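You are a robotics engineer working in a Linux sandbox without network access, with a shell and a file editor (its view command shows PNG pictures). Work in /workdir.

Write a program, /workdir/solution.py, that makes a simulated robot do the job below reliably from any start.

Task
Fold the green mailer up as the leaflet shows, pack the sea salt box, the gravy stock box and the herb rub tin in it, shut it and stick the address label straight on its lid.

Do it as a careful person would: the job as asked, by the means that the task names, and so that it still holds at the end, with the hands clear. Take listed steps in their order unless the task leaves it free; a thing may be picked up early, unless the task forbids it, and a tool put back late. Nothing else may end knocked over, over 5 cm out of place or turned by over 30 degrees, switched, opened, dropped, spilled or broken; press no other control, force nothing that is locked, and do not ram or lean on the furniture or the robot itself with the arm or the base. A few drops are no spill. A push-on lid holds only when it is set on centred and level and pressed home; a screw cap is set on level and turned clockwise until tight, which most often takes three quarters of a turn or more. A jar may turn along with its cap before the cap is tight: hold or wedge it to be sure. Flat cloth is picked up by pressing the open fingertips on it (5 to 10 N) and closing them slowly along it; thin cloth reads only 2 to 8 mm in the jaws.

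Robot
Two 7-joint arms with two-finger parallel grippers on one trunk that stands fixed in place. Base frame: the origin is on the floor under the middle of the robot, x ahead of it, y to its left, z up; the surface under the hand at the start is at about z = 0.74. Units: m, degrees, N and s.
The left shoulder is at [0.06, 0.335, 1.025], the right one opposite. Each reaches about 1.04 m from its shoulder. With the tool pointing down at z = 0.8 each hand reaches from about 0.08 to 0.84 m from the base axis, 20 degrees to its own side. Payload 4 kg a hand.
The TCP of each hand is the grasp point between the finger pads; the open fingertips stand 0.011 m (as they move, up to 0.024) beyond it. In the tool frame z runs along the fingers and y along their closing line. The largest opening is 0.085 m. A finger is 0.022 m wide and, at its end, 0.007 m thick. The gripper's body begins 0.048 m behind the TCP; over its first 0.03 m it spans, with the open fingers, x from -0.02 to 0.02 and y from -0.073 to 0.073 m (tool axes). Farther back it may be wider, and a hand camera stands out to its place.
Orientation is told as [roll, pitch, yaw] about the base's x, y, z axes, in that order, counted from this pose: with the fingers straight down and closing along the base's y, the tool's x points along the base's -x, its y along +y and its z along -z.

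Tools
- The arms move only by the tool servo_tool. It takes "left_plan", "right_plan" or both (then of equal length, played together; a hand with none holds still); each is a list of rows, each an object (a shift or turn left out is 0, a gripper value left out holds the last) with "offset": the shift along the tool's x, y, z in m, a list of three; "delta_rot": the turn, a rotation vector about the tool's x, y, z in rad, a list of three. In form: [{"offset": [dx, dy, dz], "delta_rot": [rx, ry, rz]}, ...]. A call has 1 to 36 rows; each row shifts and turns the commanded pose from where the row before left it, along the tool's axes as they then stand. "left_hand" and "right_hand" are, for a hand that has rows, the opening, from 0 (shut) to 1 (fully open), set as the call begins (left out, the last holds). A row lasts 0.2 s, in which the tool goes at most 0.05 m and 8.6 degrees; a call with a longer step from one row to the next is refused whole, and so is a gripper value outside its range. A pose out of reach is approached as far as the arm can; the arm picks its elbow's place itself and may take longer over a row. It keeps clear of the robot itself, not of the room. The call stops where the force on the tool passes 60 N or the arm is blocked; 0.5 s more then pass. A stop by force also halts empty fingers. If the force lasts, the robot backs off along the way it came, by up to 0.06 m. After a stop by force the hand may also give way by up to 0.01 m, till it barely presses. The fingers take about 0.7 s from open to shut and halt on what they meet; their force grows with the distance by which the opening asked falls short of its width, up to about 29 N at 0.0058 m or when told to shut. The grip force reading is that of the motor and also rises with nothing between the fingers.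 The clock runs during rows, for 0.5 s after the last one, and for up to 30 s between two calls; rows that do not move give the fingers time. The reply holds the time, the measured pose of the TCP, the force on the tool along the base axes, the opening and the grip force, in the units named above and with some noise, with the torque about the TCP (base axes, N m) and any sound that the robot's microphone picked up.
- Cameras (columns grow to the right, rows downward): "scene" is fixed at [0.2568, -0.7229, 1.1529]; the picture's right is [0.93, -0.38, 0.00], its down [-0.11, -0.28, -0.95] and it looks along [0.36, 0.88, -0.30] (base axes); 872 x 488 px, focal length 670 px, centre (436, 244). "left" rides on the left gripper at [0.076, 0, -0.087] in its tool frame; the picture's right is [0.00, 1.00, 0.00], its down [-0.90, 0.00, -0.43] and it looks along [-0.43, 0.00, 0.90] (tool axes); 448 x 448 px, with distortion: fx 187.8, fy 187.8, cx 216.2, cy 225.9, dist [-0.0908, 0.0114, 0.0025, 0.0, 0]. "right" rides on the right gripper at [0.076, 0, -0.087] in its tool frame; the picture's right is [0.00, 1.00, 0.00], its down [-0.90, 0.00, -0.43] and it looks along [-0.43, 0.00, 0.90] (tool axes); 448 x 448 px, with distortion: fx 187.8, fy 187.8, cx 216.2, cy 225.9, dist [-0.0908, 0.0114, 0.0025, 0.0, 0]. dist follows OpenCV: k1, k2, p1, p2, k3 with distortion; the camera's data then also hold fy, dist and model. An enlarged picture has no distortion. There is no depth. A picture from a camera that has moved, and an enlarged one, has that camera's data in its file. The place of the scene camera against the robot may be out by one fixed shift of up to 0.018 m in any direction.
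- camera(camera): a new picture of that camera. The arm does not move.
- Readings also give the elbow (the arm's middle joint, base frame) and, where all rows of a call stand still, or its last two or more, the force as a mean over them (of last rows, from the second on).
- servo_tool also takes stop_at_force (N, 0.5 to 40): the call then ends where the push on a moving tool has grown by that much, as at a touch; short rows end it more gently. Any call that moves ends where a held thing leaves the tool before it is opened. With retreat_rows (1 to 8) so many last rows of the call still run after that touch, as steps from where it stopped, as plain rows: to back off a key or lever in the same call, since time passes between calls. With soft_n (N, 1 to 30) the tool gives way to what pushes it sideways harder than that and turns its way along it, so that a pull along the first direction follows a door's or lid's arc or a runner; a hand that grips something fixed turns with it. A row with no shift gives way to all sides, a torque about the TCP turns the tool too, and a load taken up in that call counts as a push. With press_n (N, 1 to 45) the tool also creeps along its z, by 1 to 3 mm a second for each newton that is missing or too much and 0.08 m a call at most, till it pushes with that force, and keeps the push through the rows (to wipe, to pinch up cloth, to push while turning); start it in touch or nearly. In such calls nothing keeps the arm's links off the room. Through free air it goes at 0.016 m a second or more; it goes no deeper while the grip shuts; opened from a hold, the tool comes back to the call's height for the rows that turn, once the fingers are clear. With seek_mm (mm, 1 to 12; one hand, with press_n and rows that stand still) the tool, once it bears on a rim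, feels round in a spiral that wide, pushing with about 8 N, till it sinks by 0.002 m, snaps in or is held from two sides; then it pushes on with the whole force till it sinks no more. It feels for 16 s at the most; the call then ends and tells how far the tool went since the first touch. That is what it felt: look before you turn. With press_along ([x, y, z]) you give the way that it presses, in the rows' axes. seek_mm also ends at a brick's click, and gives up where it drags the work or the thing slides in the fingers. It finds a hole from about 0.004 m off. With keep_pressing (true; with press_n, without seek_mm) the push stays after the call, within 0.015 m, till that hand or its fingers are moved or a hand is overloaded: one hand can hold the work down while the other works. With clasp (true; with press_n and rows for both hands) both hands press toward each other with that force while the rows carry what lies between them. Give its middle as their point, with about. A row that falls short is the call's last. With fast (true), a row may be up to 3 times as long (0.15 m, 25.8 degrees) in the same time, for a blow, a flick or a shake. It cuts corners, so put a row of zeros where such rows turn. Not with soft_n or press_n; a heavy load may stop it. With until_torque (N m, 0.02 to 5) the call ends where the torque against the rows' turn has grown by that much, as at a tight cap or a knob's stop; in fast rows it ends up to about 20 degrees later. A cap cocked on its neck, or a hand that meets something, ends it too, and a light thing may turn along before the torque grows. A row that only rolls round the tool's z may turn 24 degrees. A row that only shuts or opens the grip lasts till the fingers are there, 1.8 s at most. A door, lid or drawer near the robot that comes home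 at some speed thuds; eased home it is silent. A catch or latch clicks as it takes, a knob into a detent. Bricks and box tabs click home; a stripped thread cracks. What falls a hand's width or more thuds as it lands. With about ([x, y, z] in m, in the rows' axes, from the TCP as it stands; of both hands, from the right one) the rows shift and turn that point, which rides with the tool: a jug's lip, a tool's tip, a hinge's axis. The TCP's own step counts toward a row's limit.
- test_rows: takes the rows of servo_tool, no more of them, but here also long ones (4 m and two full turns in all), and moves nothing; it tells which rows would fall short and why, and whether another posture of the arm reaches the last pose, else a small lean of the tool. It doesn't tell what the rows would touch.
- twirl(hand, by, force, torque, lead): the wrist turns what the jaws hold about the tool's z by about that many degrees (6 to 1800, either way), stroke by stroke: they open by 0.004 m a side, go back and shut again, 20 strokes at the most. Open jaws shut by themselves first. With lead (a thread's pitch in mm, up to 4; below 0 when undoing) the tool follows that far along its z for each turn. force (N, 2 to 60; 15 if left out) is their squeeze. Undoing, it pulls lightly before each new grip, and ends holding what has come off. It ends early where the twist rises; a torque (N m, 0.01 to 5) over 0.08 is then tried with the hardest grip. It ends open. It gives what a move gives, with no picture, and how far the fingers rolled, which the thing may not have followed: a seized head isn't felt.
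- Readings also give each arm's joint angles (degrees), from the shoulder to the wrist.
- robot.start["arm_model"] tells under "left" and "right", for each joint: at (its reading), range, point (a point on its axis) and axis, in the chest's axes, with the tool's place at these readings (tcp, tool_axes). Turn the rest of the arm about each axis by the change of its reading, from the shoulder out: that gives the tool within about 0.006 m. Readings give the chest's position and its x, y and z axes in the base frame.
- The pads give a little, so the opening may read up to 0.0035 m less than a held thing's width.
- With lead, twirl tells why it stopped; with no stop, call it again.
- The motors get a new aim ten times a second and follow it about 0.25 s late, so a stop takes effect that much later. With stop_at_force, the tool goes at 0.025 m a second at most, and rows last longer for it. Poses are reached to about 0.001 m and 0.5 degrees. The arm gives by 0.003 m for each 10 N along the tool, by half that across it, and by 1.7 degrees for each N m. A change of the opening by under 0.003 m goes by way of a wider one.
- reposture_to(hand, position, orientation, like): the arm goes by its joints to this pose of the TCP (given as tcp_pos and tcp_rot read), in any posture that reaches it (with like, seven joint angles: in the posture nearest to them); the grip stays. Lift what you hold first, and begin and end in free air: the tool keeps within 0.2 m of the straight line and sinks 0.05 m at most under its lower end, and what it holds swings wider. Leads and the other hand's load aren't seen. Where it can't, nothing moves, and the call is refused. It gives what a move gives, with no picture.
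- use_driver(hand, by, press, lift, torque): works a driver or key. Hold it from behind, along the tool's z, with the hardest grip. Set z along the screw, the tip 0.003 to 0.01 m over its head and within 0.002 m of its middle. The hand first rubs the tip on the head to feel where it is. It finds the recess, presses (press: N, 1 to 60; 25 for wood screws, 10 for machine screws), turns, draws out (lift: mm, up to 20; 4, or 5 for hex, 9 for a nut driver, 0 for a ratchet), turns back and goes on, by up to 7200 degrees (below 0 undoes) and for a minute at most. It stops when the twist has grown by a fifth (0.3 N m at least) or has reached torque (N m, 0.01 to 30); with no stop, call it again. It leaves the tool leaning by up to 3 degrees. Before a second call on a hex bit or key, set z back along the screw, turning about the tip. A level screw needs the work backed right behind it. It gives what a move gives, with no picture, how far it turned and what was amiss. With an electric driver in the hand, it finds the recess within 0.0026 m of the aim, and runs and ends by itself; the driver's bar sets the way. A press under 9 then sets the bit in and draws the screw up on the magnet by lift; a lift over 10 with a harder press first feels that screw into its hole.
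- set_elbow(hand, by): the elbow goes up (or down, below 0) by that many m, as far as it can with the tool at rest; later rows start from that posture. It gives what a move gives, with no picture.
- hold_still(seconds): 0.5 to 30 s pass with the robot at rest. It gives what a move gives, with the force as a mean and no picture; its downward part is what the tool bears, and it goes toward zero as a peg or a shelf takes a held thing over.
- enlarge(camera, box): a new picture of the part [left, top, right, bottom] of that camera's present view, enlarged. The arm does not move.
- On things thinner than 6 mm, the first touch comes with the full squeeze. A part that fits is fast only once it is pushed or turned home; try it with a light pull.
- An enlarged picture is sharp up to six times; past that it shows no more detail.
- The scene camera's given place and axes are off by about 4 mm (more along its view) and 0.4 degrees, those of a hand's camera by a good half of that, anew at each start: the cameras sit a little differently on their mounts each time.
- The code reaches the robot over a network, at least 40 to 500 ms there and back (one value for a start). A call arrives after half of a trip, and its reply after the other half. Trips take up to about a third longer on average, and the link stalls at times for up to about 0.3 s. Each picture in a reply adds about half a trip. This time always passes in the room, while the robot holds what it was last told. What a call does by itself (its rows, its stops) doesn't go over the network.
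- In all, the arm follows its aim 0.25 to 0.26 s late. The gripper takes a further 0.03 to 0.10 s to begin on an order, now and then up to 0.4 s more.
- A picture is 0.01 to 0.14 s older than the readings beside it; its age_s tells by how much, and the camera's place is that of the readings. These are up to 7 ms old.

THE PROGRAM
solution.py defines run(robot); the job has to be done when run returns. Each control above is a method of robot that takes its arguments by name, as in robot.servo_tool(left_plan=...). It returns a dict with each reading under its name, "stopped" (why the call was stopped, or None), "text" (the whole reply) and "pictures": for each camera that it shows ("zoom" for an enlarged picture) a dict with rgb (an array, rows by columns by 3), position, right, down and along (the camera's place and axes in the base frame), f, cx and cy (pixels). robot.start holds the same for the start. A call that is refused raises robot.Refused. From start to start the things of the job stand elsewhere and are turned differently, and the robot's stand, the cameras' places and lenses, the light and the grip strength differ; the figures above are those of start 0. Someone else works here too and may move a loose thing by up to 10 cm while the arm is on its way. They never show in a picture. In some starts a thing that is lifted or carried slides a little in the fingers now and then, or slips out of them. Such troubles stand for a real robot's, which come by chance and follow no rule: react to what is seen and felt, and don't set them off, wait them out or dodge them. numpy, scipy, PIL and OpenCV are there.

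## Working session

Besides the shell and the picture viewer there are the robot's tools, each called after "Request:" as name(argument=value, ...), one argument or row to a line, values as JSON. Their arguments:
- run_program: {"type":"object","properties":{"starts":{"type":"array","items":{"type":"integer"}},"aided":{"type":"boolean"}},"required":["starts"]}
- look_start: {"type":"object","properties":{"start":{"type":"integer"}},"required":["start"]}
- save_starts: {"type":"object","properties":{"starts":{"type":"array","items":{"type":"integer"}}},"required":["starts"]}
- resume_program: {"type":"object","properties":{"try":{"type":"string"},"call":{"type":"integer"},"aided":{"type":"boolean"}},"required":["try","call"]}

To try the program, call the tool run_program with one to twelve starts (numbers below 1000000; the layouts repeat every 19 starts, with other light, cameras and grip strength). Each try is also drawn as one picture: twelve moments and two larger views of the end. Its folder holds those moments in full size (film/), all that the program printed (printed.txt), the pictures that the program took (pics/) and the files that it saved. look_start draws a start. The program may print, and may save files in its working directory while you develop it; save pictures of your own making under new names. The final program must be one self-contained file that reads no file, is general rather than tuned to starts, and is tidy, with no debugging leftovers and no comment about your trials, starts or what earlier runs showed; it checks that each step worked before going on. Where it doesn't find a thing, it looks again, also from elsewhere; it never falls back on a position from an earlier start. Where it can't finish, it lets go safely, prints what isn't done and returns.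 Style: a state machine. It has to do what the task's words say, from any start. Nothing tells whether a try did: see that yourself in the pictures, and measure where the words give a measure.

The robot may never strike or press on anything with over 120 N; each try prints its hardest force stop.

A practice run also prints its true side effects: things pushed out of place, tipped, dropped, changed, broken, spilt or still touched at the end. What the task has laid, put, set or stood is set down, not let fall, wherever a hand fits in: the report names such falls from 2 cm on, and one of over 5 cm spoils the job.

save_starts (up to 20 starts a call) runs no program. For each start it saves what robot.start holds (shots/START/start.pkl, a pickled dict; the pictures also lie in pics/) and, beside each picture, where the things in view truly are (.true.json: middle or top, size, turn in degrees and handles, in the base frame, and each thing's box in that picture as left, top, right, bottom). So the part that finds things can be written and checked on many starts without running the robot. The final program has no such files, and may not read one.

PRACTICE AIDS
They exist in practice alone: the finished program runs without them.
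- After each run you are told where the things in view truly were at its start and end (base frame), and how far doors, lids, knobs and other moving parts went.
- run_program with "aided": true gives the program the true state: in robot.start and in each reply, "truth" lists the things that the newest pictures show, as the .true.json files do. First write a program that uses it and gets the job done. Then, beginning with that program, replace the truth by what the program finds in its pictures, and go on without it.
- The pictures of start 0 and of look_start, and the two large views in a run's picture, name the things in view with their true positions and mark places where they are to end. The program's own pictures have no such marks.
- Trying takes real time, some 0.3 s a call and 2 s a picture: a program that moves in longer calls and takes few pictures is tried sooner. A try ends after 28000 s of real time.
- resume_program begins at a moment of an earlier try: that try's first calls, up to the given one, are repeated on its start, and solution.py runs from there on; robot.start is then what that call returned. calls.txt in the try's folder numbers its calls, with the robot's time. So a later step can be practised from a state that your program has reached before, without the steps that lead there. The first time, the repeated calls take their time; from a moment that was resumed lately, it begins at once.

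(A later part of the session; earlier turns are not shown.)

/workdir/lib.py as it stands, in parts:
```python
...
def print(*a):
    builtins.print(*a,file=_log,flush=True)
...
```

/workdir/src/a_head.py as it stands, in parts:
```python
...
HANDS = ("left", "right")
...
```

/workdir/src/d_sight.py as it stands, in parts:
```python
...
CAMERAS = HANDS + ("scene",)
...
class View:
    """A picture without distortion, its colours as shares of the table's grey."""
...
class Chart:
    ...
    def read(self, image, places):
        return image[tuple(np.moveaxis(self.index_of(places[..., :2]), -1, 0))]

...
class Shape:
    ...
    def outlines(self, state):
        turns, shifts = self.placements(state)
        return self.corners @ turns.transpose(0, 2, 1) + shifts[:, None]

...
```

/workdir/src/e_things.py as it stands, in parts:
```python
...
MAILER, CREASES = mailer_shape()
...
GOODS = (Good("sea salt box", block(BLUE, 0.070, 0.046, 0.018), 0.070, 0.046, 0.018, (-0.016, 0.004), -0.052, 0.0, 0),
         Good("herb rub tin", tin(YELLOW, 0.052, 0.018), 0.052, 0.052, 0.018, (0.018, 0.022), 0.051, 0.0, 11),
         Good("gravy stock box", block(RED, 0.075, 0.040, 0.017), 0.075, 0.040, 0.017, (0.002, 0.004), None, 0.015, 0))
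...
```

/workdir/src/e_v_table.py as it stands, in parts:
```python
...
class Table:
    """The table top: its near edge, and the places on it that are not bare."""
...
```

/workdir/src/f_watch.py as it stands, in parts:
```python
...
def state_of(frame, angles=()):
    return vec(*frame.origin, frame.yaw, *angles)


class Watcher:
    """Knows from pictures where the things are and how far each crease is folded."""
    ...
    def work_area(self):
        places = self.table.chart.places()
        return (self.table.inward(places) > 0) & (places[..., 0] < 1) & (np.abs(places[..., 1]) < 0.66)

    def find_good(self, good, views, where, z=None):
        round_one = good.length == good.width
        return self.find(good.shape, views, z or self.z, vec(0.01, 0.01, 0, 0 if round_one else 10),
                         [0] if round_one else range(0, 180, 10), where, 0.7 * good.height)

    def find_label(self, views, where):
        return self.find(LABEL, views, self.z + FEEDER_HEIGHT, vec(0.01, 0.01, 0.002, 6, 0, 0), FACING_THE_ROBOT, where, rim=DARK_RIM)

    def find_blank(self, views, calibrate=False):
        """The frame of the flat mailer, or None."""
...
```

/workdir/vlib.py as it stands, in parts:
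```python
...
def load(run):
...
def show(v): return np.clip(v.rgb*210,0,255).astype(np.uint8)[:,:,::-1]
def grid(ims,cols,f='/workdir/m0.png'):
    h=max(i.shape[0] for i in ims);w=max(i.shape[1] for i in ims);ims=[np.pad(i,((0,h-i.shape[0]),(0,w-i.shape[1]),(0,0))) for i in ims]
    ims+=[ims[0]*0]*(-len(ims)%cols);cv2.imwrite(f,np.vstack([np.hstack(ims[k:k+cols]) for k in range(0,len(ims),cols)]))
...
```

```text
truly, at the start (base frame, m): green mailer middle [0.528, 0.033, 0.741], turned -89.0 degrees; sea salt box middle [0.39, 0.292, 0.749], turned -86.0 degrees; green mailer inside top [0.532, 0.033, 0.743], turned -89.0 degrees; gravy stock box middle [0.488, 0.372, 0.748], turned 174.0 degrees; herb rub tin middle [0.386, 0.44, 0.749], turned -158.0 degrees; address label middle [0.587, -0.286, 0.815], turned -96.0 degrees; green mailer right front ear middle [0.435, -0.089, 0.741], turned to -0.0 degrees (shut 90.0, open 0.0); green mailer right outer wall middle [0.529, -0.102, 0.741], turned to -0.0 degrees (shut 90.0, open 0.0); green mailer right wall top middle [0.529, -0.141, 0.741], turned to 0.0 degrees (shut 90.0, open 0.0); green mailer right inner wall middle [0.53, -0.181, 0.741], turned to 0.0 degrees (shut 90.0, open 0.0); green mailer front wall middle [0.432, 0.033, 0.741], turned to -0.0 degrees (shut 90.0, open 0.0); green mailer right back ear middle [0.623, -0.087, 0.741], turned to 0.0 degrees (shut 90.0, open 0.0); green mailer left inner wall middle [0.526, 0.247, 0.741], turned to 0.0 degrees (shut 90.0, open 0.0); purple basil sprig middle [0.658, 0.791, 0.789], turned -90.0 degrees; onion ring middle [0.556, 0.783, 0.752], turned 10.0 degrees; green mailer back wall middle [0.623, 0.034, 0.741], turned to -0.0 degrees (shut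 90.0, open 0.0)
truly, at the end (base frame, m): green mailer middle [0.445, 0.09, 0.741], turned -89.0 degrees; address label middle [0.448, 0.06, 0.814], turned -89.0 degrees; green mailer left wall top middle [0.443, 0.185, 0.815], turned to 77.6 degrees (shut 90.0, open 0.0); green mailer right wall top middle [0.446, -0.005, 0.815], turned to 86.7 degrees (shut 90.0, open 0.0); green mailer left lid wing middle [0.445, 0.177, 0.785], turned to 89.4 degrees (shut 90.0, open 0.0); green mailer left outer wall middle [0.443, 0.188, 0.778], turned to 89.7 degrees (shut 90.0, open 0.0); green mailer left inner wall middle [0.443, 0.181, 0.78], turned to 101.7 degrees (shut 90.0, open 0.0); green mailer lid middle [0.445, 0.09, 0.812], turned to 91.7 degrees (shut 90.0, open 0.0); green mailer right lid wing middle [0.448, 0.003, 0.785], turned to 89.4 degrees (shut 90.0, open 0.0); green mailer right outer wall middle [0.446, -0.009, 0.778], turned to 89.6 degrees (shut 90.0, open 0.0); green mailer right inner wall middle [0.446, -0.002, 0.779], turned to 92.7 degrees (shut 90.0, open 0.0); green mailer back wall middle [0.503, 0.091, 0.778], turned to 90.6 degrees (shut 90.0, open 0.0); label feeder middle [0.624, -0.29, 0.777], turned -96.0 degrees; green mailer front wall middle [0.385, 0.089, 0.778], turned to 89.6 degrees (shut 90.0, open 0.0)
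truly, parts that move: green mailer right front ear turns from 90 (shut) to 0 (open) degrees: -0 at the start, -47 to 167.7 on the way, 89.5 at the end; green mailer right outer wall turns from 90 (shut) to 0 (open) degrees: -0 at the start, -0 to 90.3 on the way, 89.6 at the end; green mailer right wall top turns from 90 (shut) to 0 (open) degrees: 0 at the start, 0 to 99.2 on the way, 86.7 at the end; green mailer right inner wall turns from 90 (shut) to 0 (open) degrees: 0 at the start, 0 to 109.6 on the way, 92.7 at the end; green mailer front wall turns from 90 (shut) to 0 (open) degrees: -0 at the start, -0 to 154.5 on the way, 89.6 at the end; green mailer right back ear turns from 90 (shut) to 0 (open) degrees: 0 at the start, -76 to 165 on the way, 89.5 at the end; green mailer left inner wall turns from 90 (shut) to 0 (open) degrees: 0 at the start, 0 to 110.5 on the way, 101.7 at the end; green mailer back wall turns from 90 (shut) to 0 (open) degrees: -0 at the start, -0 to 162.2 on the way, 90.6 at the end
The mailer is folded, packed, shut and labelled.

start 48: the program ran to its end; ended at 895 s after 449 calls; force stops 0; side effects: none; picture: runs/069_start48/film.png
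truly, at the start (base frame, m): green mailer middle [0.435, 0.092, 0.741], turned -123.0 degrees; sea salt box middle [0.599, 0.389, 0.749], turned 16.0 degrees; green mailer inside top [0.439, 0.09, 0.743], turned -123.0 degrees; gravy stock box middle [0.679, 0.233, 0.748], turned -37.0 degrees; herb rub tin middle [0.44, 0.379, 0.749], turned 61.0 degrees; address label middle [0.499, -0.379, 0.815], turned -67.0 degrees; green mailer left front ear middle [0.424, 0.246, 0.741], turned to -0.0 degrees (shut 90.0, open 0.0); green mailer left wall top middle [0.532, 0.238, 0.741], turned to 0.0 degrees (shut 90.0, open 0.0); green mailer left inner wall middle [0.553, 0.271, 0.741], turned to 0.0 degrees (shut 90.0, open 0.0); green mailer left outer wall middle [0.51, 0.205, 0.741], turned to -0.0 degrees (shut 90.0, open 0.0); green mailer right back ear middle [0.447, -0.061, 0.741], turned to 0.0 degrees (shut 90.0, open 0.0); green mailer right lid wing middle [0.53, -0.107, 0.741], turned to 0.0 degrees (shut 90.0, open 0.0); green mailer front wall middle [0.356, 0.145, 0.741], turned to -0.0 degrees (shut 90.0, open 0.0); green mailer right outer wall middle [0.361, -0.02, 0.741], turned to -0.0 degrees (shut 90.0, open 0.0); green mailer right wall top middle [0.339, -0.054, 0.741], turned to 0.0 degrees (shut 90.0, open 0.0); green mailer right inner wall middle [0.317, -0.086, 0.741], turned to 0.0 degrees (shut 90.0, open 0.0)
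truly, at the end (base frame, m): green mailer middle [0.389, 0.043, 0.741], turned -61.0 degrees; address label middle [0.404, 0.016, 0.814], turned -62.0 degrees; green mailer right wall top middle [0.435, -0.04, 0.815], turned to 83.5 degrees (shut 90.0, open 0.0); green mailer right lid wing middle [0.432, -0.032, 0.785], turned to 90.1 degrees (shut 90.0, open 0.0); green mailer right outer wall middle [0.437, -0.043, 0.778], turned to 89.7 degrees (shut 90.0, open 0.0); green mailer right inner wall middle [0.433, -0.037, 0.779], turned to 95.9 degrees (shut 90.0, open 0.0); green mailer left wall top middle [0.342, 0.126, 0.815], turned to 81.3 degrees (shut 90.0, open 0.0); green mailer lid middle [0.389, 0.043, 0.812], turned to 91.3 degrees (shut 90.0, open 0.0); green mailer back wall middle [0.439, 0.072, 0.778], turned to 91.0 degrees (shut 90.0, open 0.0); green mailer left inner wall middle [0.344, 0.123, 0.78], turned to 98.0 degrees (shut 90.0, open 0.0); green mailer left outer wall middle [0.34, 0.129, 0.778], turned to 89.7 degrees (shut 90.0, open 0.0); label feeder middle [0.533, -0.364, 0.777], turned -67.0 degrees; green mailer front wall middle [0.337, 0.014, 0.778], turned to 89.2 degrees (shut 90.0, open 0.0); green mailer tuck flap middle [0.339, 0.015, 0.777], turned to 88.4 degrees (shut 90.0, open 0.0)
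truly, parts that move: green mailer left front ear turns from 90 (shut) to 0 (open) degrees: -0 at the start, -40 to 168.2 on the way, 89.5 at the end; green mailer left wall top turns from 90 (shut) to 0 (open) degrees: 0 at the start, -0.5 to 100.1 on the way, 81.3 at the end; green mailer left inner wall turns from 90 (shut) to 0 (open) degrees: 0 at the start, 0 to 110.4 on the way, 98 at the end; green mailer left outer wall turns from 90 (shut) to 0 (open) degrees: -0 at the start, -0.2 to 90.3 on the way, 89.7 at the end; green mailer right back ear turns from 90 (shut) to 0 (open) degrees: 0 at the start, -65.3 to 164.6 on the way, 89.5 at the end; green mailer right lid wing turns from 90 (shut) to 0 (open) degrees: 0 at the start, 0 to 172 on the way, 90.1 at the end; green mailer front wall turns from 90 (shut) to 0 (open) degrees: -0 at the start, -0 to 152.4 on the way, 89.2 at the end; green mailer right outer wall turns from 90 (shut) to 0 (open) degrees: -0 at the start, -0 to 90.5 on the way, 89.7 at the end
The mailer is folded, packed, shut and labelled.

start 54: the program ran to its end; ended at 878 s after 434 calls; force stops 0; side effects: none; picture: runs/069_start54/film.png
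truly, at the start (base frame, m): green mailer middle [0.518, 0.01, 0.741], turned -94.0 degrees; sea salt box middle [0.378, 0.234, 0.749], turned -21.0 degrees; green mailer inside top [0.522, 0.01, 0.743], turned -94.0 degrees; gravy stock box middle [0.689, 0.361, 0.748], turned 57.0 degrees; herb rub tin middle [0.572, 0.444, 0.749], turned 95.0 degrees; address label middle [0.551, -0.327, 0.815], turned -123.0 degrees; green mailer right front ear middle [0.417, -0.106, 0.741], turned to -0.0 degrees (shut 90.0, open 0.0); green mailer front wall middle [0.423, 0.016, 0.741], turned to -0.0 degrees (shut 90.0, open 0.0); green mailer right outer wall middle [0.51, -0.125, 0.741], turned to -0.0 degrees (shut 90.0, open 0.0); green mailer right wall top middle [0.507, -0.165, 0.741], turned to 0.0 degrees (shut 90.0, open 0.0); green mailer right inner wall middle [0.505, -0.204, 0.741], turned to 0.0 degrees (shut 90.0, open 0.0); green mailer right back ear middle [0.605, -0.117, 0.741], turned to 0.0 degrees (shut 90.0, open 0.0); green mailer back wall middle [0.614, 0.004, 0.741], turned to -0.0 degrees (shut 90.0, open 0.0); green mailer left front ear middle [0.432, 0.137, 0.741], turned to -0.0 degrees (shut 90.0, open 0.0); green mailer left outer wall middle [0.526, 0.145, 0.741], turned to -0.0 degrees (shut 90.0, open 0.0); green mailer left inner wall middle [0.531, 0.224, 0.741], turned to 0.0 degrees (shut 90.0, open 0.0)
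truly, at the end (base frame, m): green mailer middle [0.443, 0.047, 0.741], turned -88.0 degrees; address label middle [0.446, 0.018, 0.814], turned -89.0 degrees; green mailer right wall top middle [0.446, -0.049, 0.815], turned to 86.4 degrees (shut 90.0, open 0.0); green mailer left wall top middle [0.441, 0.142, 0.815], turned to 80.8 degrees (shut 90.0, open 0.0); green mailer right lid wing middle [0.447, -0.04, 0.785], turned to 90.4 degrees (shut 90.0, open 0.0); green mailer right outer wall middle [0.446, -0.052, 0.778], turned to 89.6 degrees (shut 90.0, open 0.0); green mailer right inner wall middle [0.446, -0.045, 0.779], turned to 93.0 degrees (shut 90.0, open 0.0); green mailer left lid wing middle [0.443, 0.133, 0.785], turned to 90.5 degrees (shut 90.0, open 0.0); green mailer left outer wall middle [0.441, 0.145, 0.778], turned to 89.7 degrees (shut 90.0, open 0.0); green mailer left inner wall middle [0.441, 0.138, 0.78], turned to 98.5 degrees (shut 90.0, open 0.0); green mailer lid middle [0.444, 0.047, 0.812], turned to 91.5 degrees (shut 90.0, open 0.0); green mailer back wall middle [0.502, 0.048, 0.778], turned to 90.8 degrees (shut 90.0, open 0.0); label feeder middle [0.582, -0.347, 0.777], turned -123.0 degrees; green mailer front wall middle [0.384, 0.045, 0.778], turned to 89.2 degrees (shut 90.0, open 0.0)
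truly, parts that move: green mailer right front ear turns from 90 (shut) to 0 (open) degrees: -0 at the start, -42.7 to 169.6 on the way, 89.5 at the end; green mailer front wall turns from 90 (shut) to 0 (open) degrees: -0 at the start, -0 to 153.1 on the way, 89.2 at the end; green mailer right outer wall turns from 90 (shut) to 0 (open) degrees: -0 at the start, -0 to 90.3 on the way, 89.6 at the end; green mailer right wall top turns from 90 (shut) to 0 (open) degrees: 0 at the start, 0 to 99.6 on the way, 86.4 at the end; green mailer right inner wall turns from 90 (shut) to 0 (open) degrees: 0 at the start, 0 to 110.4 on the way, 93 at the end; green mailer right back ear turns from 90 (shut) to 0 (open) degrees: 0 at the start, -76 to 168.1 on the way, 89.5 at the end; green mailer back wall turns from 90 (shut) to 0 (open) degrees: -0 at the start, -0 to 162.1 on the way, 90.8 at the end; green mailer left front ear turns from 90 (shut) to 0 (open) degrees: -0 at the start, -42.7 to 170.5 on the way, 89.5 at the end
The mailer is folded, packed, shut and labelled.

start 55: the program ran to its end; ended at 1094 s after 692 calls; force stops 0; side effects: none; picture: runs/069_start55/film.png
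truly, at the start (base frame, m): green mailer middle [0.431, -0.027, 0.741], turned -106.0 degrees; sea salt box middle [0.462, 0.327, 0.749], turned 31.0 degrees; green mailer inside top [0.435, -0.028, 0.743], turned -106.0 degrees; gravy stock box middle [0.622, 0.177, 0.748], turned 160.0 degrees; herb rub tin middle [0.685, 0.289, 0.749], turned -159.0 degrees; address label middle [0.591, -0.462, 0.815], turned -80.0 degrees; green mailer left inner wall middle [0.49, 0.179, 0.741], turned to 0.0 degrees (shut 90.0, open 0.0); green mailer left wall top middle [0.479, 0.141, 0.741], turned to 0.0 degrees (shut 90.0, open 0.0); green mailer left outer wall middle [0.468, 0.103, 0.741], turned to -0.0 degrees (shut 90.0, open 0.0); green mailer left back ear middle [0.555, 0.064, 0.741], turned to 0.0 degrees (shut 90.0, open 0.0); green mailer left front ear middle [0.374, 0.116, 0.741], turned to -0.0 degrees (shut 90.0, open 0.0); green mailer left lid wing middle [0.645, 0.031, 0.741], turned to 0.0 degrees (shut 90.0, open 0.0); green mailer right outer wall middle [0.394, -0.157, 0.741], turned to -0.0 degrees (shut 90.0, open 0.0); green mailer right wall top middle [0.383, -0.195, 0.741], turned to 0.0 degrees (shut 90.0, open 0.0); green mailer right back ear middle [0.489, -0.17, 0.741], turned to 0.0 degrees (shut 90.0, open 0.0); green mailer back wall middle [0.523, -0.053, 0.741], turned to -0.0 degrees (shut 90.0, open 0.0)
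truly, at the end (base frame, m): green mailer middle [0.443, 0.029, 0.741], turned -90.0 degrees; sea salt box middle [0.447, 0.083, 0.752], turned 180.0 degrees; green mailer inside top [0.447, 0.029, 0.743], turned -90.0 degrees; gravy stock box middle [0.623, 0.529, 0.748], turned 120.0 degrees; herb rub tin middle [0.685, 0.289, 0.749], turned -159.0 degrees; address label middle [0.591, -0.462, 0.815], turned -80.0 degrees; green mailer right lid wing middle [0.514, -0.085, 0.871], turned to -0.0 degrees (shut 90.0, open 0.0); green mailer left lid wing middle [0.513, 0.143, 0.871], turned to 1.2 degrees (shut 90.0, open 0.0); green mailer right wall top middle [0.443, -0.066, 0.815], turned to 81.3 degrees (shut 90.0, open 0.0); green mailer left wall top middle [0.443, 0.124, 0.815], turned to 81.4 degrees (shut 90.0, open 0.0); green mailer right outer wall middle [0.443, -0.069, 0.778], turned to 89.7 degrees (shut 90.0, open 0.0); green mailer right front ear middle [0.411, -0.066, 0.777], turned to 89.5 degrees (shut 90.0, open 0.0); green mailer left outer wall middle [0.443, 0.128, 0.778], turned to 89.7 degrees (shut 90.0, open 0.0); green mailer right inner wall middle [0.443, -0.062, 0.78], turned to 98.1 degrees (shut 90.0, open 0.0); green mailer left inner wall middle [0.443, 0.12, 0.78], turned to 98.0 degrees (shut 90.0, open 0.0); green mailer left back ear middle [0.477, 0.124, 0.778], turned to 89.5 degrees (shut 90.0, open 0.0)
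truly, parts that move: green mailer left inner wall turns from 90 (shut) to 0 (open) degrees: 0 at the start, 0 to 108.3 on the way, 98 at the end; green mailer left wall top turns from 90 (shut) to 0 (open) degrees: 0 at the start, -0.5 to 99.9 on the way, 81.4 at the end; green mailer left outer wall turns from 90 (shut) to 0 (open) degrees: -0 at the start, -0 to 90.3 on the way, 89.7 at the end; green mailer left back ear turns from 90 (shut) to 0 (open) degrees: 0 at the start, -76 to 165.8 on the way, 89.5 at the end; green mailer left front ear turns from 90 (shut) to 0 (open) degrees: -0 at the start, -47.6 to 169.9 on the way, 89.5 at the end; green mailer left lid wing turns from 90 (shut) to 0 (open) degrees: 0 at the start, 0 to 3.9 on the way, 1.2 at the end; green mailer right outer wall turns from 90 (shut) to 0 (open) degrees: -0 at the start, -0 to 90.5 on the way, 89.7 at the end; green mailer right wall top turns from 90 (shut) to 0 (open) degrees: 0 at the start, 0 to 99.7 on the way, 81.3 at the end
Could not pack the herb rub tin: the herb rub tin is not where it was seen.
Could not pack the herb rub tin: the herb rub tin is not where it was seen.
Could not pack the herb rub tin: the herb rub tin is not where it was seen.
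Could not pack the herb rub tin: the herb rub tin is not where it was seen.
Could not pack the herb rub tin: the herb rub tin is not where it was seen.
Not done: pack the herb rub tin; pack the gravy stock box; fold the lid's flaps; shut the lid; bring the mailer within reach of the label; peel the label; lay the label on the lid; press the label down.
```

```bash
cd /workdir; sed -n '/== bring/,$p' runs/069_start65/log.txt | sed -E "s/np.float64//; s/ (B|F|L|T|lbe|lfe|rbe|rfe|lo|lt|li|ro|rt|ri|lw|rw)[=~]-?[0-9]+//g" | grep -v pressed | cut -c1-170 | head -70
```

```text
== bring the mailer within reach of the label #388 t709 real1245
  loc #393 s0.75 n1 e[0,1],0.0 moved[0,0]
  saw addre #393 ('[745,-179,816]', -54, 'box', '[326,268]') ('e', '[0,-2]', (0.3)) False
  loc #398 s0.64 n1 e[0,-1],0.0 moved[1,0]
   clasped #400 l[-110,0,51] F[-3,-1,0] o0 r[111,2,51] F[3,-1,1] o0
   slid #401 l[-111,0,50] F[-4,0,0] o0 r[110,3,50] F[4,1,-1] o0
  loc #407 s0.72 n1 e[0,0],0.0 moved[-1,-1]
  saw addre #407 ('[745,-179,816]', -54, 'box', '[401,69]') ('e', '[0,-2]', (0.3)) False
== peel the label #407 t737 real1281
  saw addre #412 ('[746,-178,816]', -54, 'box', '[400,70]') ('e', '[1,-1]', (0.1)) False
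   label 1.00 [0,0,0] 0.4 #415
   pinched #417 l[201,134,208] F[0,1,0] o85 r[434,37,75] F[-1,-1,2] o0
   lifted #418 l[201,135,208] F[0,0,-1] o85 r[434,37,82] F[-3,-2,-10] o3
TROUBLE the label does not peel off
   at #420 l[201,135,208] F[0,0,0] o85 [14,56,6,39,-35,80,-96] r[435,38,76] F[2,1,0] o1 [-27,88,-18,50,-68,85,46] box[0,0,1] y-0 t0
  loc #436 s0.68 n1 e[0,1],0.3 moved[0,0]
== bring the mailer within reach of the label #436 t787 real1343
  loc #441 s0.73 n1 e[0,0],0.0 moved[0,0]
  saw addre #441 ('[747,-179,816]', -54, 'box', '[401,70]') ('e', '[0,-2]', (0.2)) False
== peel the label #441 t794 real1352
  saw addre #446 ('[747,-178,816]', -54, 'box', '[401,71]') ('e', '[0,-1]', (-0.1)) False
   label 1.00 [0,0,0] 0.4 #449
   pinched #451 l[201,137,208] F[0,-1,-1] o85 r[435,38,76] F[1,2,0] o0
   lifted #452 l[202,137,208] F[0,0,0] o85 r[434,38,79] F[2,3,-10] o2
TROUBLE the label does not peel off
   at #454 l[201,137,208] F[-1,0,0] o85 [174,-66,114,41,31,78,-119] r[434,38,76] F[1,1,-1] o0 [-24,87,-9,51,-77,89,47] box[0,0,1] y-0 t0
  loc #469 s0.67 n1 e[0,1],0.6 moved[0,0]
== bring the mailer within reach of the label #469 t838 real1396
  loc #474 s0.73 n1 e[1,0],0.0 moved[0,-1]
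  saw addre #478 ('[747,-178,816]', -54, 'box', '[401,71]') ('e', '[1,-1]', (0.1)) False
== peel the label #478 t850 real1410
  saw addre #483 ('[746,-178,816]', -54, 'box', '[400,70]') ('e', '[0,-1]', (-0.3)) False
   label 0.99 [0,1,0] 0.8 #486
   pinched #488 l[200,137,210] F[-1,0,0] o85 r[435,36,77] F[0,0,0] o1
   >> 489 stopped in row 8 (right hand): the held thing left the tool; the commanded pose is now the measured one
   lifted #490 l[200,137,210] F[0,0,-1] o85 r[433,37,85] F[-1,0,0] o0
   peeled #491 l[200,137,210] F[0,0,1] o85 r[436,17,174] F[0,-1,0] o0
   label 0.00 [0,0,0] 0.0 #493
== lay the label on the lid #493 t870 real1438
  loc #498 s0.60 n8 e[1,-1],-0.2 moved[0,-1]
  hanging 501 [-3,7,-2] [-1.7 25.5  7.6] s0.99 ('[-3,7,-4]', -2, 28)
  hanging 504 [0,1,-1] [-0.9 25.3  8.8] s1.00 ('[1,-1,-4]', 0, 28)
   laid #506 l[-97,3,195] F[0,0,0] o85 r[60,-39,83] F[1,0,3] o0
   let go #510 l[32,6,78] F[3,-2,12] o0 r[89,-45,88] F[-9,2,-2] o8
== press the label down #512 t896 real1493
  loc #537 s0.73 n1 e[0,0],-0.6 moved[57,-15] T82/88
  final label [0,0,0] 0.0 s0.00 ('[199,-179,176]', 58, 95, '[112,239]')
TROUBLE the label is not seen lying straight on the lid
   at #538 l[-156,107,302] F[0,0,1] o85 [141,-44,90,84,44,94,-47] r[187,-136,303] F[0,0,1] o85 [28,23,11,76,-4,81,-18] box[0,0,1] y1 t0
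  loc #548 s0.70 n1 e[0,0],-0.1 moved[0,0]
== press the label down #548 t951 real1585
  loc #573 s0.69 n1 e[0,0],-0.8 moved[1,0]
  final label [0,0,0] 0.0 s0.00 ('[183,77,-74]', -123, 180, '[-74,-73]')
TROUBLE the label is not seen lying straight on the lid
   at #574 l[-158,107,303] F[0,-1,0] o85 [23,20,23,82,-8,80,0] r[186,-138,305] F[1,1,0] o85 [42,24,32,77,-13,82,-11] box[0,0,1] y1 t0
  loc #584 s0.69 n1 e[0,0],-0.1 moved[0,0]
== press the label down #584 t1015 real1654
  loc #609 s0.69 n1 e[0,0],-0.7 moved[0,0]
  final label [0,0,0] 0.0 s0.00 ('[183,77,-74]', -123, 180, '[-74,-73]')
TROUBLE the label is not seen lying straight on the lid
   at #610 l[-158,104,306] F[-1,0,1] o85 [24,19,22,83,-7,80,-1] r[186,-138,304] F[0,0,0] o85 [46,25,38,77,-15,82,-9] box[0,0,1] y1 t0
  loc #620 s0.68 n1 e[0,0],-0.1 moved[0,0]
== press the label down #620 t1078 real1710
  loc #645 s0.74 n1 e[0,0],-0.6 moved[0,0]
  final label [0,0,0] 0.0 s0.00 ('[182,77,-74]', -123, 180, '[-74,-73]')
TROUBLE the label is not seen lying straight on the lid
   at #646 l[-156,104,304] F[0,-1,0] o85 [24,19,23,83,-8,80,-1] r[185,-138,305] F[0,0,0] o85 [42,24,32,76,-13,83,-11] box[0,0,1] y1 t0
  loc #656 s0.66 n1 e[0,0],-0.1 moved[0,0]
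== press the label down #656 t1142 real1776
  loc #681 s0.74 n1 e[0,0],-0.6 moved[0,0]
```

```bash
cd /workdir && sed -n '/== pack the herb/,$p' runs/069_start55/log.txt | sed -E "s/np.float64//; s/ (B|F|L|T|lbe|lfe|rbe|rfe|lo|lt|li|ro|rt|ri|lw|rw)[=~]-?[0-9]+//g" | cut -c1-150 | head -24; sed -n '/def find(/,/def locate/p' src/f_watch.py; cat src/e_things.py | sed -n '/GOODS\|Good\|LABEL/p'
```

```text
== pack the herb rub tin #277 t501 real915
  saw herb  #282 None None ([0.685, 0.289, 0.749], True)
  saw herb  #295 None None ([0.685, 0.289, 0.749], True)
  saw herb  #308 None None ([0.685, 0.289, 0.749], True)
  saw herb  #321 None None ([0.685, 0.289, 0.749], True)
  saw herb  #334 None None ([0.685, 0.289, 0.749], True)
TROUBLE the herb rub tin is not where it was seen
   at #344 l[-236,56,302] F[1,1,0] o85 [25,19,25,83,-8,79,0] r[312,58,261] F[0,0,-1] o85 [-1,21,-11,88,4,72,-10] box[3,-1,1] y0 t0
  loc #356 s0.62 n1 e[1,2],0.2 moved[3,-1]
== pack the herb rub tin #356 t614 real1046
  loc #361 s0.71 n1 e[1,2],0.1 moved[2,-1]
   area 0 #361
  saw herb  #366 None None ([0.685, 0.289, 0.749], True)
  saw herb  #379 None None ([0.685, 0.289, 0.749], True)
  saw herb  #392 None None ([0.685, 0.289, 0.749], True)
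  saw herb  #405 None None ([0.685, 0.289, 0.749], True)
  saw herb  #418 None None ([0.685, 0.289, 0.749], True)
TROUBLE the herb rub tin is not where it was seen
   at #428 l[-240,54,304] F[0,0,-1] o85 [25,19,24,83,-8,80,0] r[311,55,264] F[0,0,0] o85 [19,20,18,88,-7,73,0] box[2,-1,1] y-0 t0
  loc #440 s0.65 n1 e[1,2],0.2 moved[2,-1]
== pack the herb rub tin #440 t733 real1178
  loc #445 s0.73 n1 e[1,2],0.0 moved[2,-1]
   area 0 #445
  saw herb  #450 None None ([0.685, 0.289, 0.749], True)
    def find(self, shape, views, z, spread, yaws, where, plane=0.0, rim=None):
        """The frame of a rigid thing that lies at the height z, or None."""
        chart = self.table.chart
        overhead = [view for view in views if view.camera in HANDS]
        for x, y, yaw in shape.matches(overhead, z + plane, chart, yaws, where, rim):
            state, doubt, share = shape.fit(vec(x, y, z, yaw, *spread[4:] * 0), spread, views, reaches=(6, 4, 3, 2.5, 2, 2))
            if share > GOOD_MATCH and max(doubt[:2]) < 0.003:
                return frame_of(state)
        return None

    def work_area(self):
        places = self.table.chart.places()
        return (self.table.inward(places) > 0) & (places[..., 0] < 1) & (np.abs(places[..., 1]) < 0.66)

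    def find_good(self, good, views, where, z=None):
        round_one = good.length == good.width
        return self.find(good.shape, views, z or self.z, vec(0.01, 0.01, 0, 0 if round_one else 10),
                         [0] if round_one else range(0, 180, 10), where, 0.7 * good.height)

    def find_label(self, views, where):
        return self.find(LABEL, views, self.z + FEEDER_HEIGHT, vec(0.01, 0.01, 0.002, 6, 0, 0), FACING_THE_ROBOT, where, rim=DARK_RIM)

    def find_blank(self, views, calibrate=False):
        """The frame of the flat mailer, or None."""
        overhead = [view for view in views if view.camera in HANDS]
        flat = [0] * len(CREASES)
        for x, y, yaw in MAILER.matches(overhead, self.z + CARD, Chart(0.007), range(0, 360, 6)):
            state, _, share = MAILER.fit(vec(x, y, self.z, yaw, *flat), vec(0.02, 0.02, 0, 5, *flat), views, calibrate, (12, 9, 7, 5, 3.5, 2.5, 2, 2, 2))
            if share > 0.7:
                return frame_of(state)
            if calibrate:
                for mount in self.mounts.values():
                    mount[:] = 0
        return None

    def near(self, frame, radius=0.14):
        return self.work_area() & (self.table.chart.distance_from(frame.origin) < radius)

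    def feeder(self):
        """The outline of the feeder with the label that stands out over it."""
        return [self.label.to_base(FEEDER_TOP), self.label.to_base(LABEL.corners[0])]

    def expect(self, folds):
        """Note to what angle creases are about to be folded, and within how much."""
        for name, (angle, spread) in folds.items():
            self.unfolded.setdefault(name, self.folds[name])
            self.folds[name], self.fold_spreads[name] = angle, spread

    def locate(self, views=None, held=False):
Good = namedtuple("Good", "name shape length width height place push_to hold_at lean")
GOODS = (Good("sea salt box", block(BLUE, 0.070, 0.046, 0.018), 0.070, 0.046, 0.018, (-0.016, 0.004), -0.052, 0.0, 0),
         Good("herb rub tin", tin(YELLOW, 0.052, 0.018), 0.052, 0.052, 0.018, (0.018, 0.022), 0.051, 0.0, 11),
         Good("gravy stock box", block(RED, 0.075, 0.040, 0.017), 0.075, 0.040, 0.017, (0.002, 0.004), None, 0.015, 0))
LABEL_HALF = 0.046
LABEL = Shape(WHITE, [(2, [(u, v, 0) for u, v in rectangle(-LABEL_HALF, LABEL_HALF, -LABEL_HALF, LABEL_HALF)])],
```

```bash
cd /workdir && sed -n '150,$p' src/d_sight.py; cat src/e_things.py
```

```text
    def __init__(self, colour, faces, hinges=(), thickness=0.0):
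        self.colour, self.hinges, self.thickness = colour, hinges, thickness
        self.parts = np.array([part for part, _ in faces])
        most = max(len(outline) for _, outline in faces)
        self.corners = np.array([[*outline, *[outline[-1]] * (most - len(outline))] for _, outline in faces], float)
        areas = np.cross(self.corners, np.roll(self.corners, -1, 1)).sum(1)
        self.normals = areas / np.linalg.norm(areas, axis=1, keepdims=True)
        marks = []
        for face, outline in enumerate(self.corners):
            for first, second in zip(outline, np.roll(outline, -1, 0)):
                length = np.linalg.norm(second - first)
                count = int(round(length / (0.007 if thickness else 0.004)))
                marks += [(face, first + (second - first) * (k + 0.5) / count, (second - first) / length) for k in range(count)]
        self.mark_faces, self.marks, self.tangents = map(np.array, zip(*marks))
        self.outwards = np.cross(self.tangents, self.normals[self.mark_faces])
        eye = vec(0, 0, 5)
        self.cut = (thickness > 0) & ~covered(self.corners, self.normals, eye, self.marks + 0.001 * self.outwards - eye)

    def placements(self, state):
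        """The turn and the shift of each face."""
        turns, shifts = [turn_z(state[3])], [state[:3]]
        for (parent, point, axis), angle in zip(self.hinges, state[4:]):
            turns.append(turns[parent] @ turn(axis, angle))
            shifts.append(shifts[parent] + (turns[parent] - turns[-1]) @ point)
        return np.array(turns)[self.parts], np.array(shifts)[self.parts]

    def outlines(self, state):
        turns, shifts = self.placements(state)
        return self.corners @ turns.transpose(0, 2, 1) + shifts[:, None]

    def points(self, state):
        turns, shifts = self.placements(state)
        return np.einsum("nij,nj->ni", turns[self.mark_faces], self.marks) + shifts[self.mark_faces]

    def matches(self, views, z, chart, yaws, where=1, rim=None):
        """The places (x, y, yaw) where the flat shape matches best on a level plane, the best first."""
        votes, cell = chart.votes(views, self.colour, z), chart.cell
        half = cell * np.ceil((np.linalg.norm(self.corners[..., :2], axis=2).max() + 0.06) / cell)
        stencil, scores = Chart(cell, (-half, -half), (2 * half + cell,) * 2), []
        for yaw in yaws:
            inside = stencil.paint(self.corners @ turn_z(yaw).T)
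            around = stencil.distance_to(inside) < 0.014 if rim is None else stencil.paint([rim @ turn_z(yaw).T])
            around = around * (1 - inside)
            scores.append(cv2.filter2D(votes, -1, (inside / inside.sum() - around / around.sum()) / 2, borderType=cv2.BORDER_CONSTANT))
        best = np.max(scores, 0) * where
        for _ in range(8):
            index = np.unravel_index(best.argmax(), best.shape)
            if best[index] < 0.4:
                return
            yield vec(*chart.place_of(index), yaws[np.argmax([score[index] for score in scores])])
            best[chart.distance_from(chart.place_of(index)) < 0.04] = 0

    def overlap(self, state, views):
        """The votes of the pixels that the shape covers, in a coarse drawing."""
        outlines, total = self.outlines(state), 0
        for view in views:
            votes = view.layer(self.colour)[1][::2, ::2]
            drawing = np.zeros(votes.shape, np.uint8)
            for corners in np.round(np.clip(view.project(outlines), -4000, 4000) * 8).astype(np.int32):
                cv2.fillConvexPoly(drawing, corners, 1, shift=4)
            total += votes[drawing > 0].sum()
        return total

    def scan(self, state, index, values, views):
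        """The state with one value changed to the one that overlaps best; in doubt it stays."""
        trials = np.tile(state, (len(values) + 1, 1))
        trials[1:, index] = values
        return max(trials, key=lambda trial: self.overlap(trial, views) - 1.5 * abs(trial[index] - state[index]))

    def fit_roughly(self, state, spread, views):
        """Move each free value in shrinking steps for as long as the overlap grows."""
        expected, state = state, state.copy()
        free = np.flatnonzero(spread)

        def worth(trial):
            return self.overlap(trial, views) - 6 * (((trial - expected)[free] / spread[free]) ** 2).sum()

        best = worth(state)
        for share in (1, 1, 0.5, 0.5, 0.25, 0.12):
            for index in free:
                for step in (share * spread[index], -share * spread[index]):
                    while True:
                        trial = state.copy()
                        trial[index] += step
                        gain = worth(trial) - best
                        if gain <= 0:
                            break
                        state, best = trial, best + gain
        return state

    def edges_in(self, view, state, reach):
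        """Match the visible outline to the picture's edges.

        Returns the marks that were matched, how far off each is in pixels, how that changes as
        the mark moves, and how many marks should have been seen.
        """
        measure, votes = view.layer(self.colour)
        turns = self.placements(state)[0]
        outlines, normals = self.outlines(state), np.einsum("fij,fj->fi", turns, self.normals)
        tangents, outwards = (np.einsum("nij,nj->ni", turns[self.mark_faces], x) for x in (self.tangents, self.outwards))
        eye, axes = view.pose()
        points = self.points(state)
        distance = np.linalg.norm(points - eye, axis=1, keepdims=True)
        rays = (points - eye) / distance
        facing = (rays * normals[self.mark_faces]).sum(1, keepdims=True)
        across = np.cross(tangents, rays)
        across *= np.sign((across * outwards).sum(1, keepdims=True)) / (np.linalg.norm(across, axis=1, keepdims=True) + 1e-9)
        cut_shows = self.cut & ((rays * outwards).sum(1) < -0.3)
        points = points - np.sign(facing) * normals[self.mark_faces] * self.thickness / 2
        beyond = points + across * (0.0005 + 1.5 * distance / view.lens[0, 0])
        pixels = view.project(points)
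        seen = (np.abs(facing[:, 0]) > 0.08) & ((points - eye) @ axes[:, 2] > 0.05)
        seen &= ((pixels > 3) & (pixels < vec(*votes.shape[::-1]) - 4)).all(1)
        seen &= ~covered(outlines, normals, eye, points - eye, 0.996) & (cut_shows | ~covered(outlines, normals, eye, beyond - eye))
        index = np.flatnonzero(seen)
        if not len(index):
            return index, np.zeros(0), np.zeros((0, 3)), 0
        points, pixels = points[index], pixels[index]
        along = view.project(points + 1e-4 * tangents[index]) - pixels
        normal = along[:, ::-1] * (1, -1) / (np.linalg.norm(along, axis=1, keepdims=True) + 1e-12)
        normal *= np.sign((normal * (view.project(beyond[index]) - pixels)).sum(1, keepdims=True))
        offsets = np.arange(-reach - 1.5, reach + 1.6, 0.5)
        profile = sample(measure, pixels[:, None] + normal[:, None] * offsets[:, None])
        drop, offsets = profile[:, :-4] - profile[:, 4:], offsets[2:-2]
        peak = 1 + (drop * np.exp(-0.5 * (offsets / reach) ** 2))[:, 1:-1].argmax(1)
        before, here, after = (drop[np.arange(len(peak)), peak + k] for k in (-1, 0, 1))
        miss = offsets[peak] + np.clip(0.25 * (after - before) / np.maximum(2 * here - before - after, 1e-6), -0.5, 0.5)
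        sides = sample(votes, pixels[:, None] + normal[:, None] * (miss[:, None, None] + vec(-2, 3)[:, None]))
        open_to_view = (np.abs(sides) > 0.3).all(1)
        matched = open_to_view & (here > 0.025) & (sides[:, 0] > 0)
        slope = np.column_stack([((view.project(points + 1e-4 * axis) - pixels) * normal).sum(1) for axis in np.eye(3)]) / 1e-4
        return index[matched], miss[matched], slope[matched], open_to_view.sum()

    def fit(self, state, spread, views, calibrate=False, reaches=(7, 5, 3.5, 2.5, 2, 2)):
        """Fit the outline to the edges in the views; with `calibrate`, the cameras' mounts too.

        Returns the state, the doubt that is left in it, and the share of the outline that was found.
        """
        expected, state = state, state.copy()
        free = np.flatnonzero(spread)
        mounts = {view.camera: view.mount for view in views} if calibrate else {}
        scales = np.concatenate([spread[free], *[MOUNT_SPREAD[camera] for camera in mounts]])
        for reach in reaches:
            points = self.points(state)
            moves = np.array([self.points(state + 0.01 * spread * (np.arange(len(state)) == k)) - points for k in free]) / 0.01
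            stiffness, pull = np.eye(len(scales)), -np.concatenate([(state - expected)[free], *mounts.values()]) / scales
            found = wanted = 0
            for view in views:
                index, miss, slope, count = self.edges_in(view, state, reach)
                rows = np.zeros((len(index), len(scales)))
                rows[:, :len(free)] = np.einsum("knj,nj->nk", moves[:, index], slope)
                if calibrate:
                    eye, axes = view.pose()
                    column = len(free) + 6 * list(mounts).index(view.camera)
                    rows[:, column:column + 6] = -np.hstack([slope @ axes, np.cross(points[index] - eye, slope) @ axes]) * MOUNT_SPREAD[view.camera]
                weighted = rows.T / (1 + (miss / (0.35 * reach)) ** 2)
                stiffness, pull = stiffness + weighted @ rows, pull + weighted @ miss
                found, wanted = found + (np.abs(miss) < 1.2).sum(), wanted + count
            step = np.linalg.solve(stiffness, pull) * scales
            state[free] += step[:len(free)]
            for mount, change in zip(mounts.values(), step[len(free):].reshape(-1, 6)):
                mount += change
        doubt = np.zeros(len(state))
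        doubt[free] = (np.sqrt(np.diag(np.linalg.inv(stiffness))) * scales)[:len(free)]
        return state, doubt, found / max(wanted, 20)


def prism(colour, outline, height):
    """A thing with upright sides."""
    top = [(*corner, height) for corner in outline]
    sides = [[(*a, 0), (*b, 0), (*b, height), (*a, height)] for a, b in zip(outline, outline[1:] + outline[:1])]
    return Shape(colour, [(0, face) for face in [top] + sides])


# ---------------------------------------------------------------------------- the things

def mailer_shape():
    """The blank's panels, each with its parent, a point of its crease and the way it lies from there."""
    side_top = HALF_LENGTH + WALL
    inner, rim = side_top + WALL_TOP, HALF_WIDTH + WALL
    end, tuck = inner + INNER_WALL, rim + LID
    ear = [(EAR_HINGE, 0.0625), (0.1502, 0.064), (0.1502, 0.1145), (0.124, 0.1285), (EAR_HINGE, 0.13)]
    wing = [(WING_HINGE, 0.134), (0.11, 0.141), (0.131, 0.158), (0.1513, 0.184), (0.1513, 0.218), (WING_HINGE, 0.241)]
    flap = [(0.0827, tuck), (0.0827, 0.294), (0.077, 0.308), (0.063, 0.314)]
    panels = {"front": ("floor", (0, -HALF_WIDTH), (0, -1), rectangle(-EAR_HINGE, EAR_HINGE, -rim, -HALF_WIDTH)),
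              "back": ("floor", (0, HALF_WIDTH), (0, 1), rectangle(-EAR_HINGE, EAR_HINGE, HALF_WIDTH, rim)),
              "lid": ("back", (0, rim), (0, 1), rectangle(-WING_HINGE, WING_HINGE, rim, tuck)),
              "tuck": ("lid", (0, tuck), (0, 1), flap + [(-u, v) for u, v in flap[::-1]])}
    for hand, side in SIDE.items():
        inner_wall = [(inner, -0.0563), (end, -0.0533), (end, 0.0533), (inner, 0.0563)]
        for name, parent, crease, outline in (
                ("front ear", "front", EAR_HINGE, [(u, -v) for u, v in ear]),
                ("back ear", "back", EAR_HINGE, ear),
                ("wing", "lid", WING_HINGE, wing),
                ("wall", "floor", HALF_LENGTH, rectangle(HALF_LENGTH, side_top, -0.0604, 0.0604)),
                ("top", hand + " wall", side_top, rectangle(side_top, inner, -0.0563, 0.0563)),
                ("inner", hand + " top", inner, inner_wall)):
            panels[f"{hand} {name}"] = parent, (side * crease, 0), (side, 0), [(side * u, v) for u, v in outline]
    names = ["floor", *panels]
    outlines = [rectangle(-HALF_LENGTH, HALF_LENGTH, -HALF_WIDTH, HALF_WIDTH)] + [panel[3] for panel in panels.values()]
    faces = [(part, [(u, v, HINGE_W) for u, v in outline]) for part, outline in enumerate(outlines)]
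    hinges = [(names.index(parent), vec(*point, HINGE_W), np.cross(vec(*way, 0), vec(0, 0, 1))) for parent, point, way, _ in panels.values()]
    return Shape(GREEN, faces, hinges, CARD), list(panels)


MAILER, CREASES = mailer_shape()


def block(colour, length, width, height):
    return prism(colour, rectangle(-length / 2, length / 2, -width / 2, width / 2), height)


def tin(colour, width, height):
    return prism(colour, [(cos(a) * width / 2, sin(a) * width / 2) for a in range(0, 360, 20)], height)


# `place` is where it is set down in the mailer, `push_to` the u to which it is then slid, `hold_at`
# how far in front of its middle the fingers take it and `lean` how far the wrist leans forward.
Good = namedtuple("Good", "name shape length width height place push_to hold_at lean")
GOODS = (Good("sea salt box", block(BLUE, 0.070, 0.046, 0.018), 0.070, 0.046, 0.018, (-0.016, 0.004), -0.052, 0.0, 0),
         Good("herb rub tin", tin(YELLOW, 0.052, 0.018), 0.052, 0.052, 0.018, (0.018, 0.022), 0.051, 0.0, 11),
         Good("gravy stock box", block(RED, 0.075, 0.040, 0.017), 0.075, 0.040, 0.017, (0.002, 0.004), None, 0.015, 0))

LABEL_HALF = 0.046
# The label's state ends with how far its right side and its front are raised.
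LABEL = Shape(WHITE, [(2, [(u, v, 0) for u, v in rectangle(-LABEL_HALF, LABEL_HALF, -LABEL_HALF, LABEL_HALF)])],
              [(0, vec(0, 0, 0), vec(0, -1, 0)), (1, vec(0, 0, 0), vec(-1, 0, 0))])
FEEDER_HEIGHT = 0.0755
FEEDER_TOP = np.array([(u, v, 0) for u, v in rectangle(-0.06, 0.06, -0.022, 0.096)])
DARK_RIM = np.minimum(FEEDER_TOP, 0.06)
```

```bash
cd /workdir && cat > /tmp/t62.py <<'E'
exec(open('/workdir/vlib.py').read())
P=load('069_start62')
print([(n,c) for n,c,*_ in P[:14]])
mounts={c:np.zeros(6) for c in CAMERAS}
V=[View(c,p,mounts[c]) for n,c,p,tag,t in P if n<=14 and not(n==0 and c=='scene')]
w=Watcher.__new__(Watcher);w.z=0.74;w.mounts=mounts;w.folds=dict.fromkeys(CREASES,0)
b=w.find_blank(V,calibrate=True);print(b and (b.origin,b.yaw))
if b:
    w.table=Table([v for v in V if v.camera in HANDS],w.z,MAILER.outlines(state_of(b,w.folds.values())));print(w.table.edge)
    for g in GOODS:
        f=w.find_good(g,V,w.work_area());print(g.name,f and f.origin)
    f=w.find_label(V,w.work_area());print('label',f and f.origin)
grid([show(v) for v in V if v.camera in HANDS][:6],3)
E
python3 /tmp/t62.py
```

```text
[(0, 'scene'), (0, 'left'), (0, 'right'), (4, 'left'), (5, 'right'), (6, 'scene'), (8, 'left'), (9, 'right'), (11, 'left'), (12, 'right'), (14, 'left'), (15, 'right'), (16, 'scene'), (17, 'zoom')]
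(array([0.5852, 0.1108, 0.74  ]), np.float64(117.06087564021209))
[0.005 0.326]
sea salt box None
herb rub tin [0.5391 0.4437 0.74  ]
gravy stock box [0.4254 0.409  0.74  ]
label [ 0.4941 -0.2839  0.816 ]
```

View /workdir/m0.png

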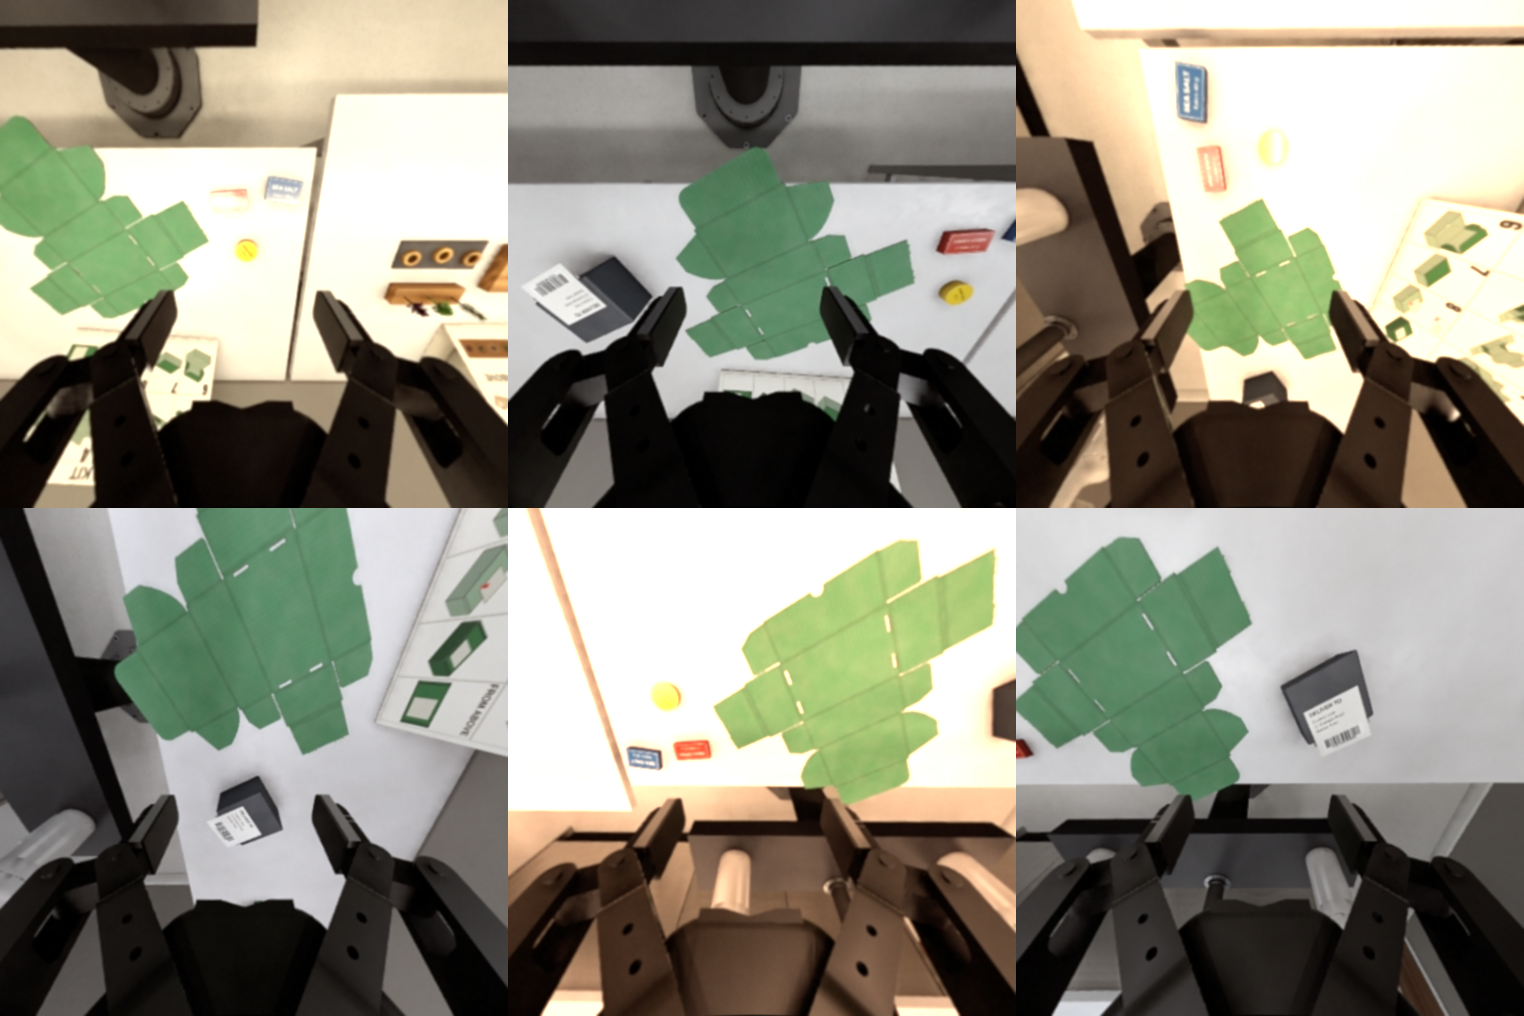

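```bash
cd /workdir && cat > /tmp/t62b.py <<'E'
exec(open('/workdir/vlib.py').read())
ims=[]
for r,ns in (('069_start62',(4,8)),('069_start55',(281,))):
  for n,c,p,tag,t in load(r):
    if n in ns or (r[-2:]=='55' and n in (280,282,285)):
        if c not in HANDS: continue
        rgb=p['rgb'];print(r,n,c,np.percentile(rgb.reshape(-1,3),[50,80,95],axis=0).astype(int).tolist())
        ims+=[np.ascontiguousarray(rgb[:,:,::-1])]
        if r[-2:]=='55': ims+=[show(View(c,p,np.zeros(6)))]
grid(ims[:6],3)
E
python3 /tmp/t62b.py
```

```text
069_start62 4 left [[147, 110, 87], [227, 169, 141], [242, 180, 152]]
069_start62 8 left [[116, 114, 74], [245, 182, 154], [254, 191, 161]]
069_start55 281 left [[173, 155, 144], [190, 172, 160], [195, 177, 166]]
069_start55 285 left [[139, 122, 109], [205, 185, 174], [218, 198, 186]]
```

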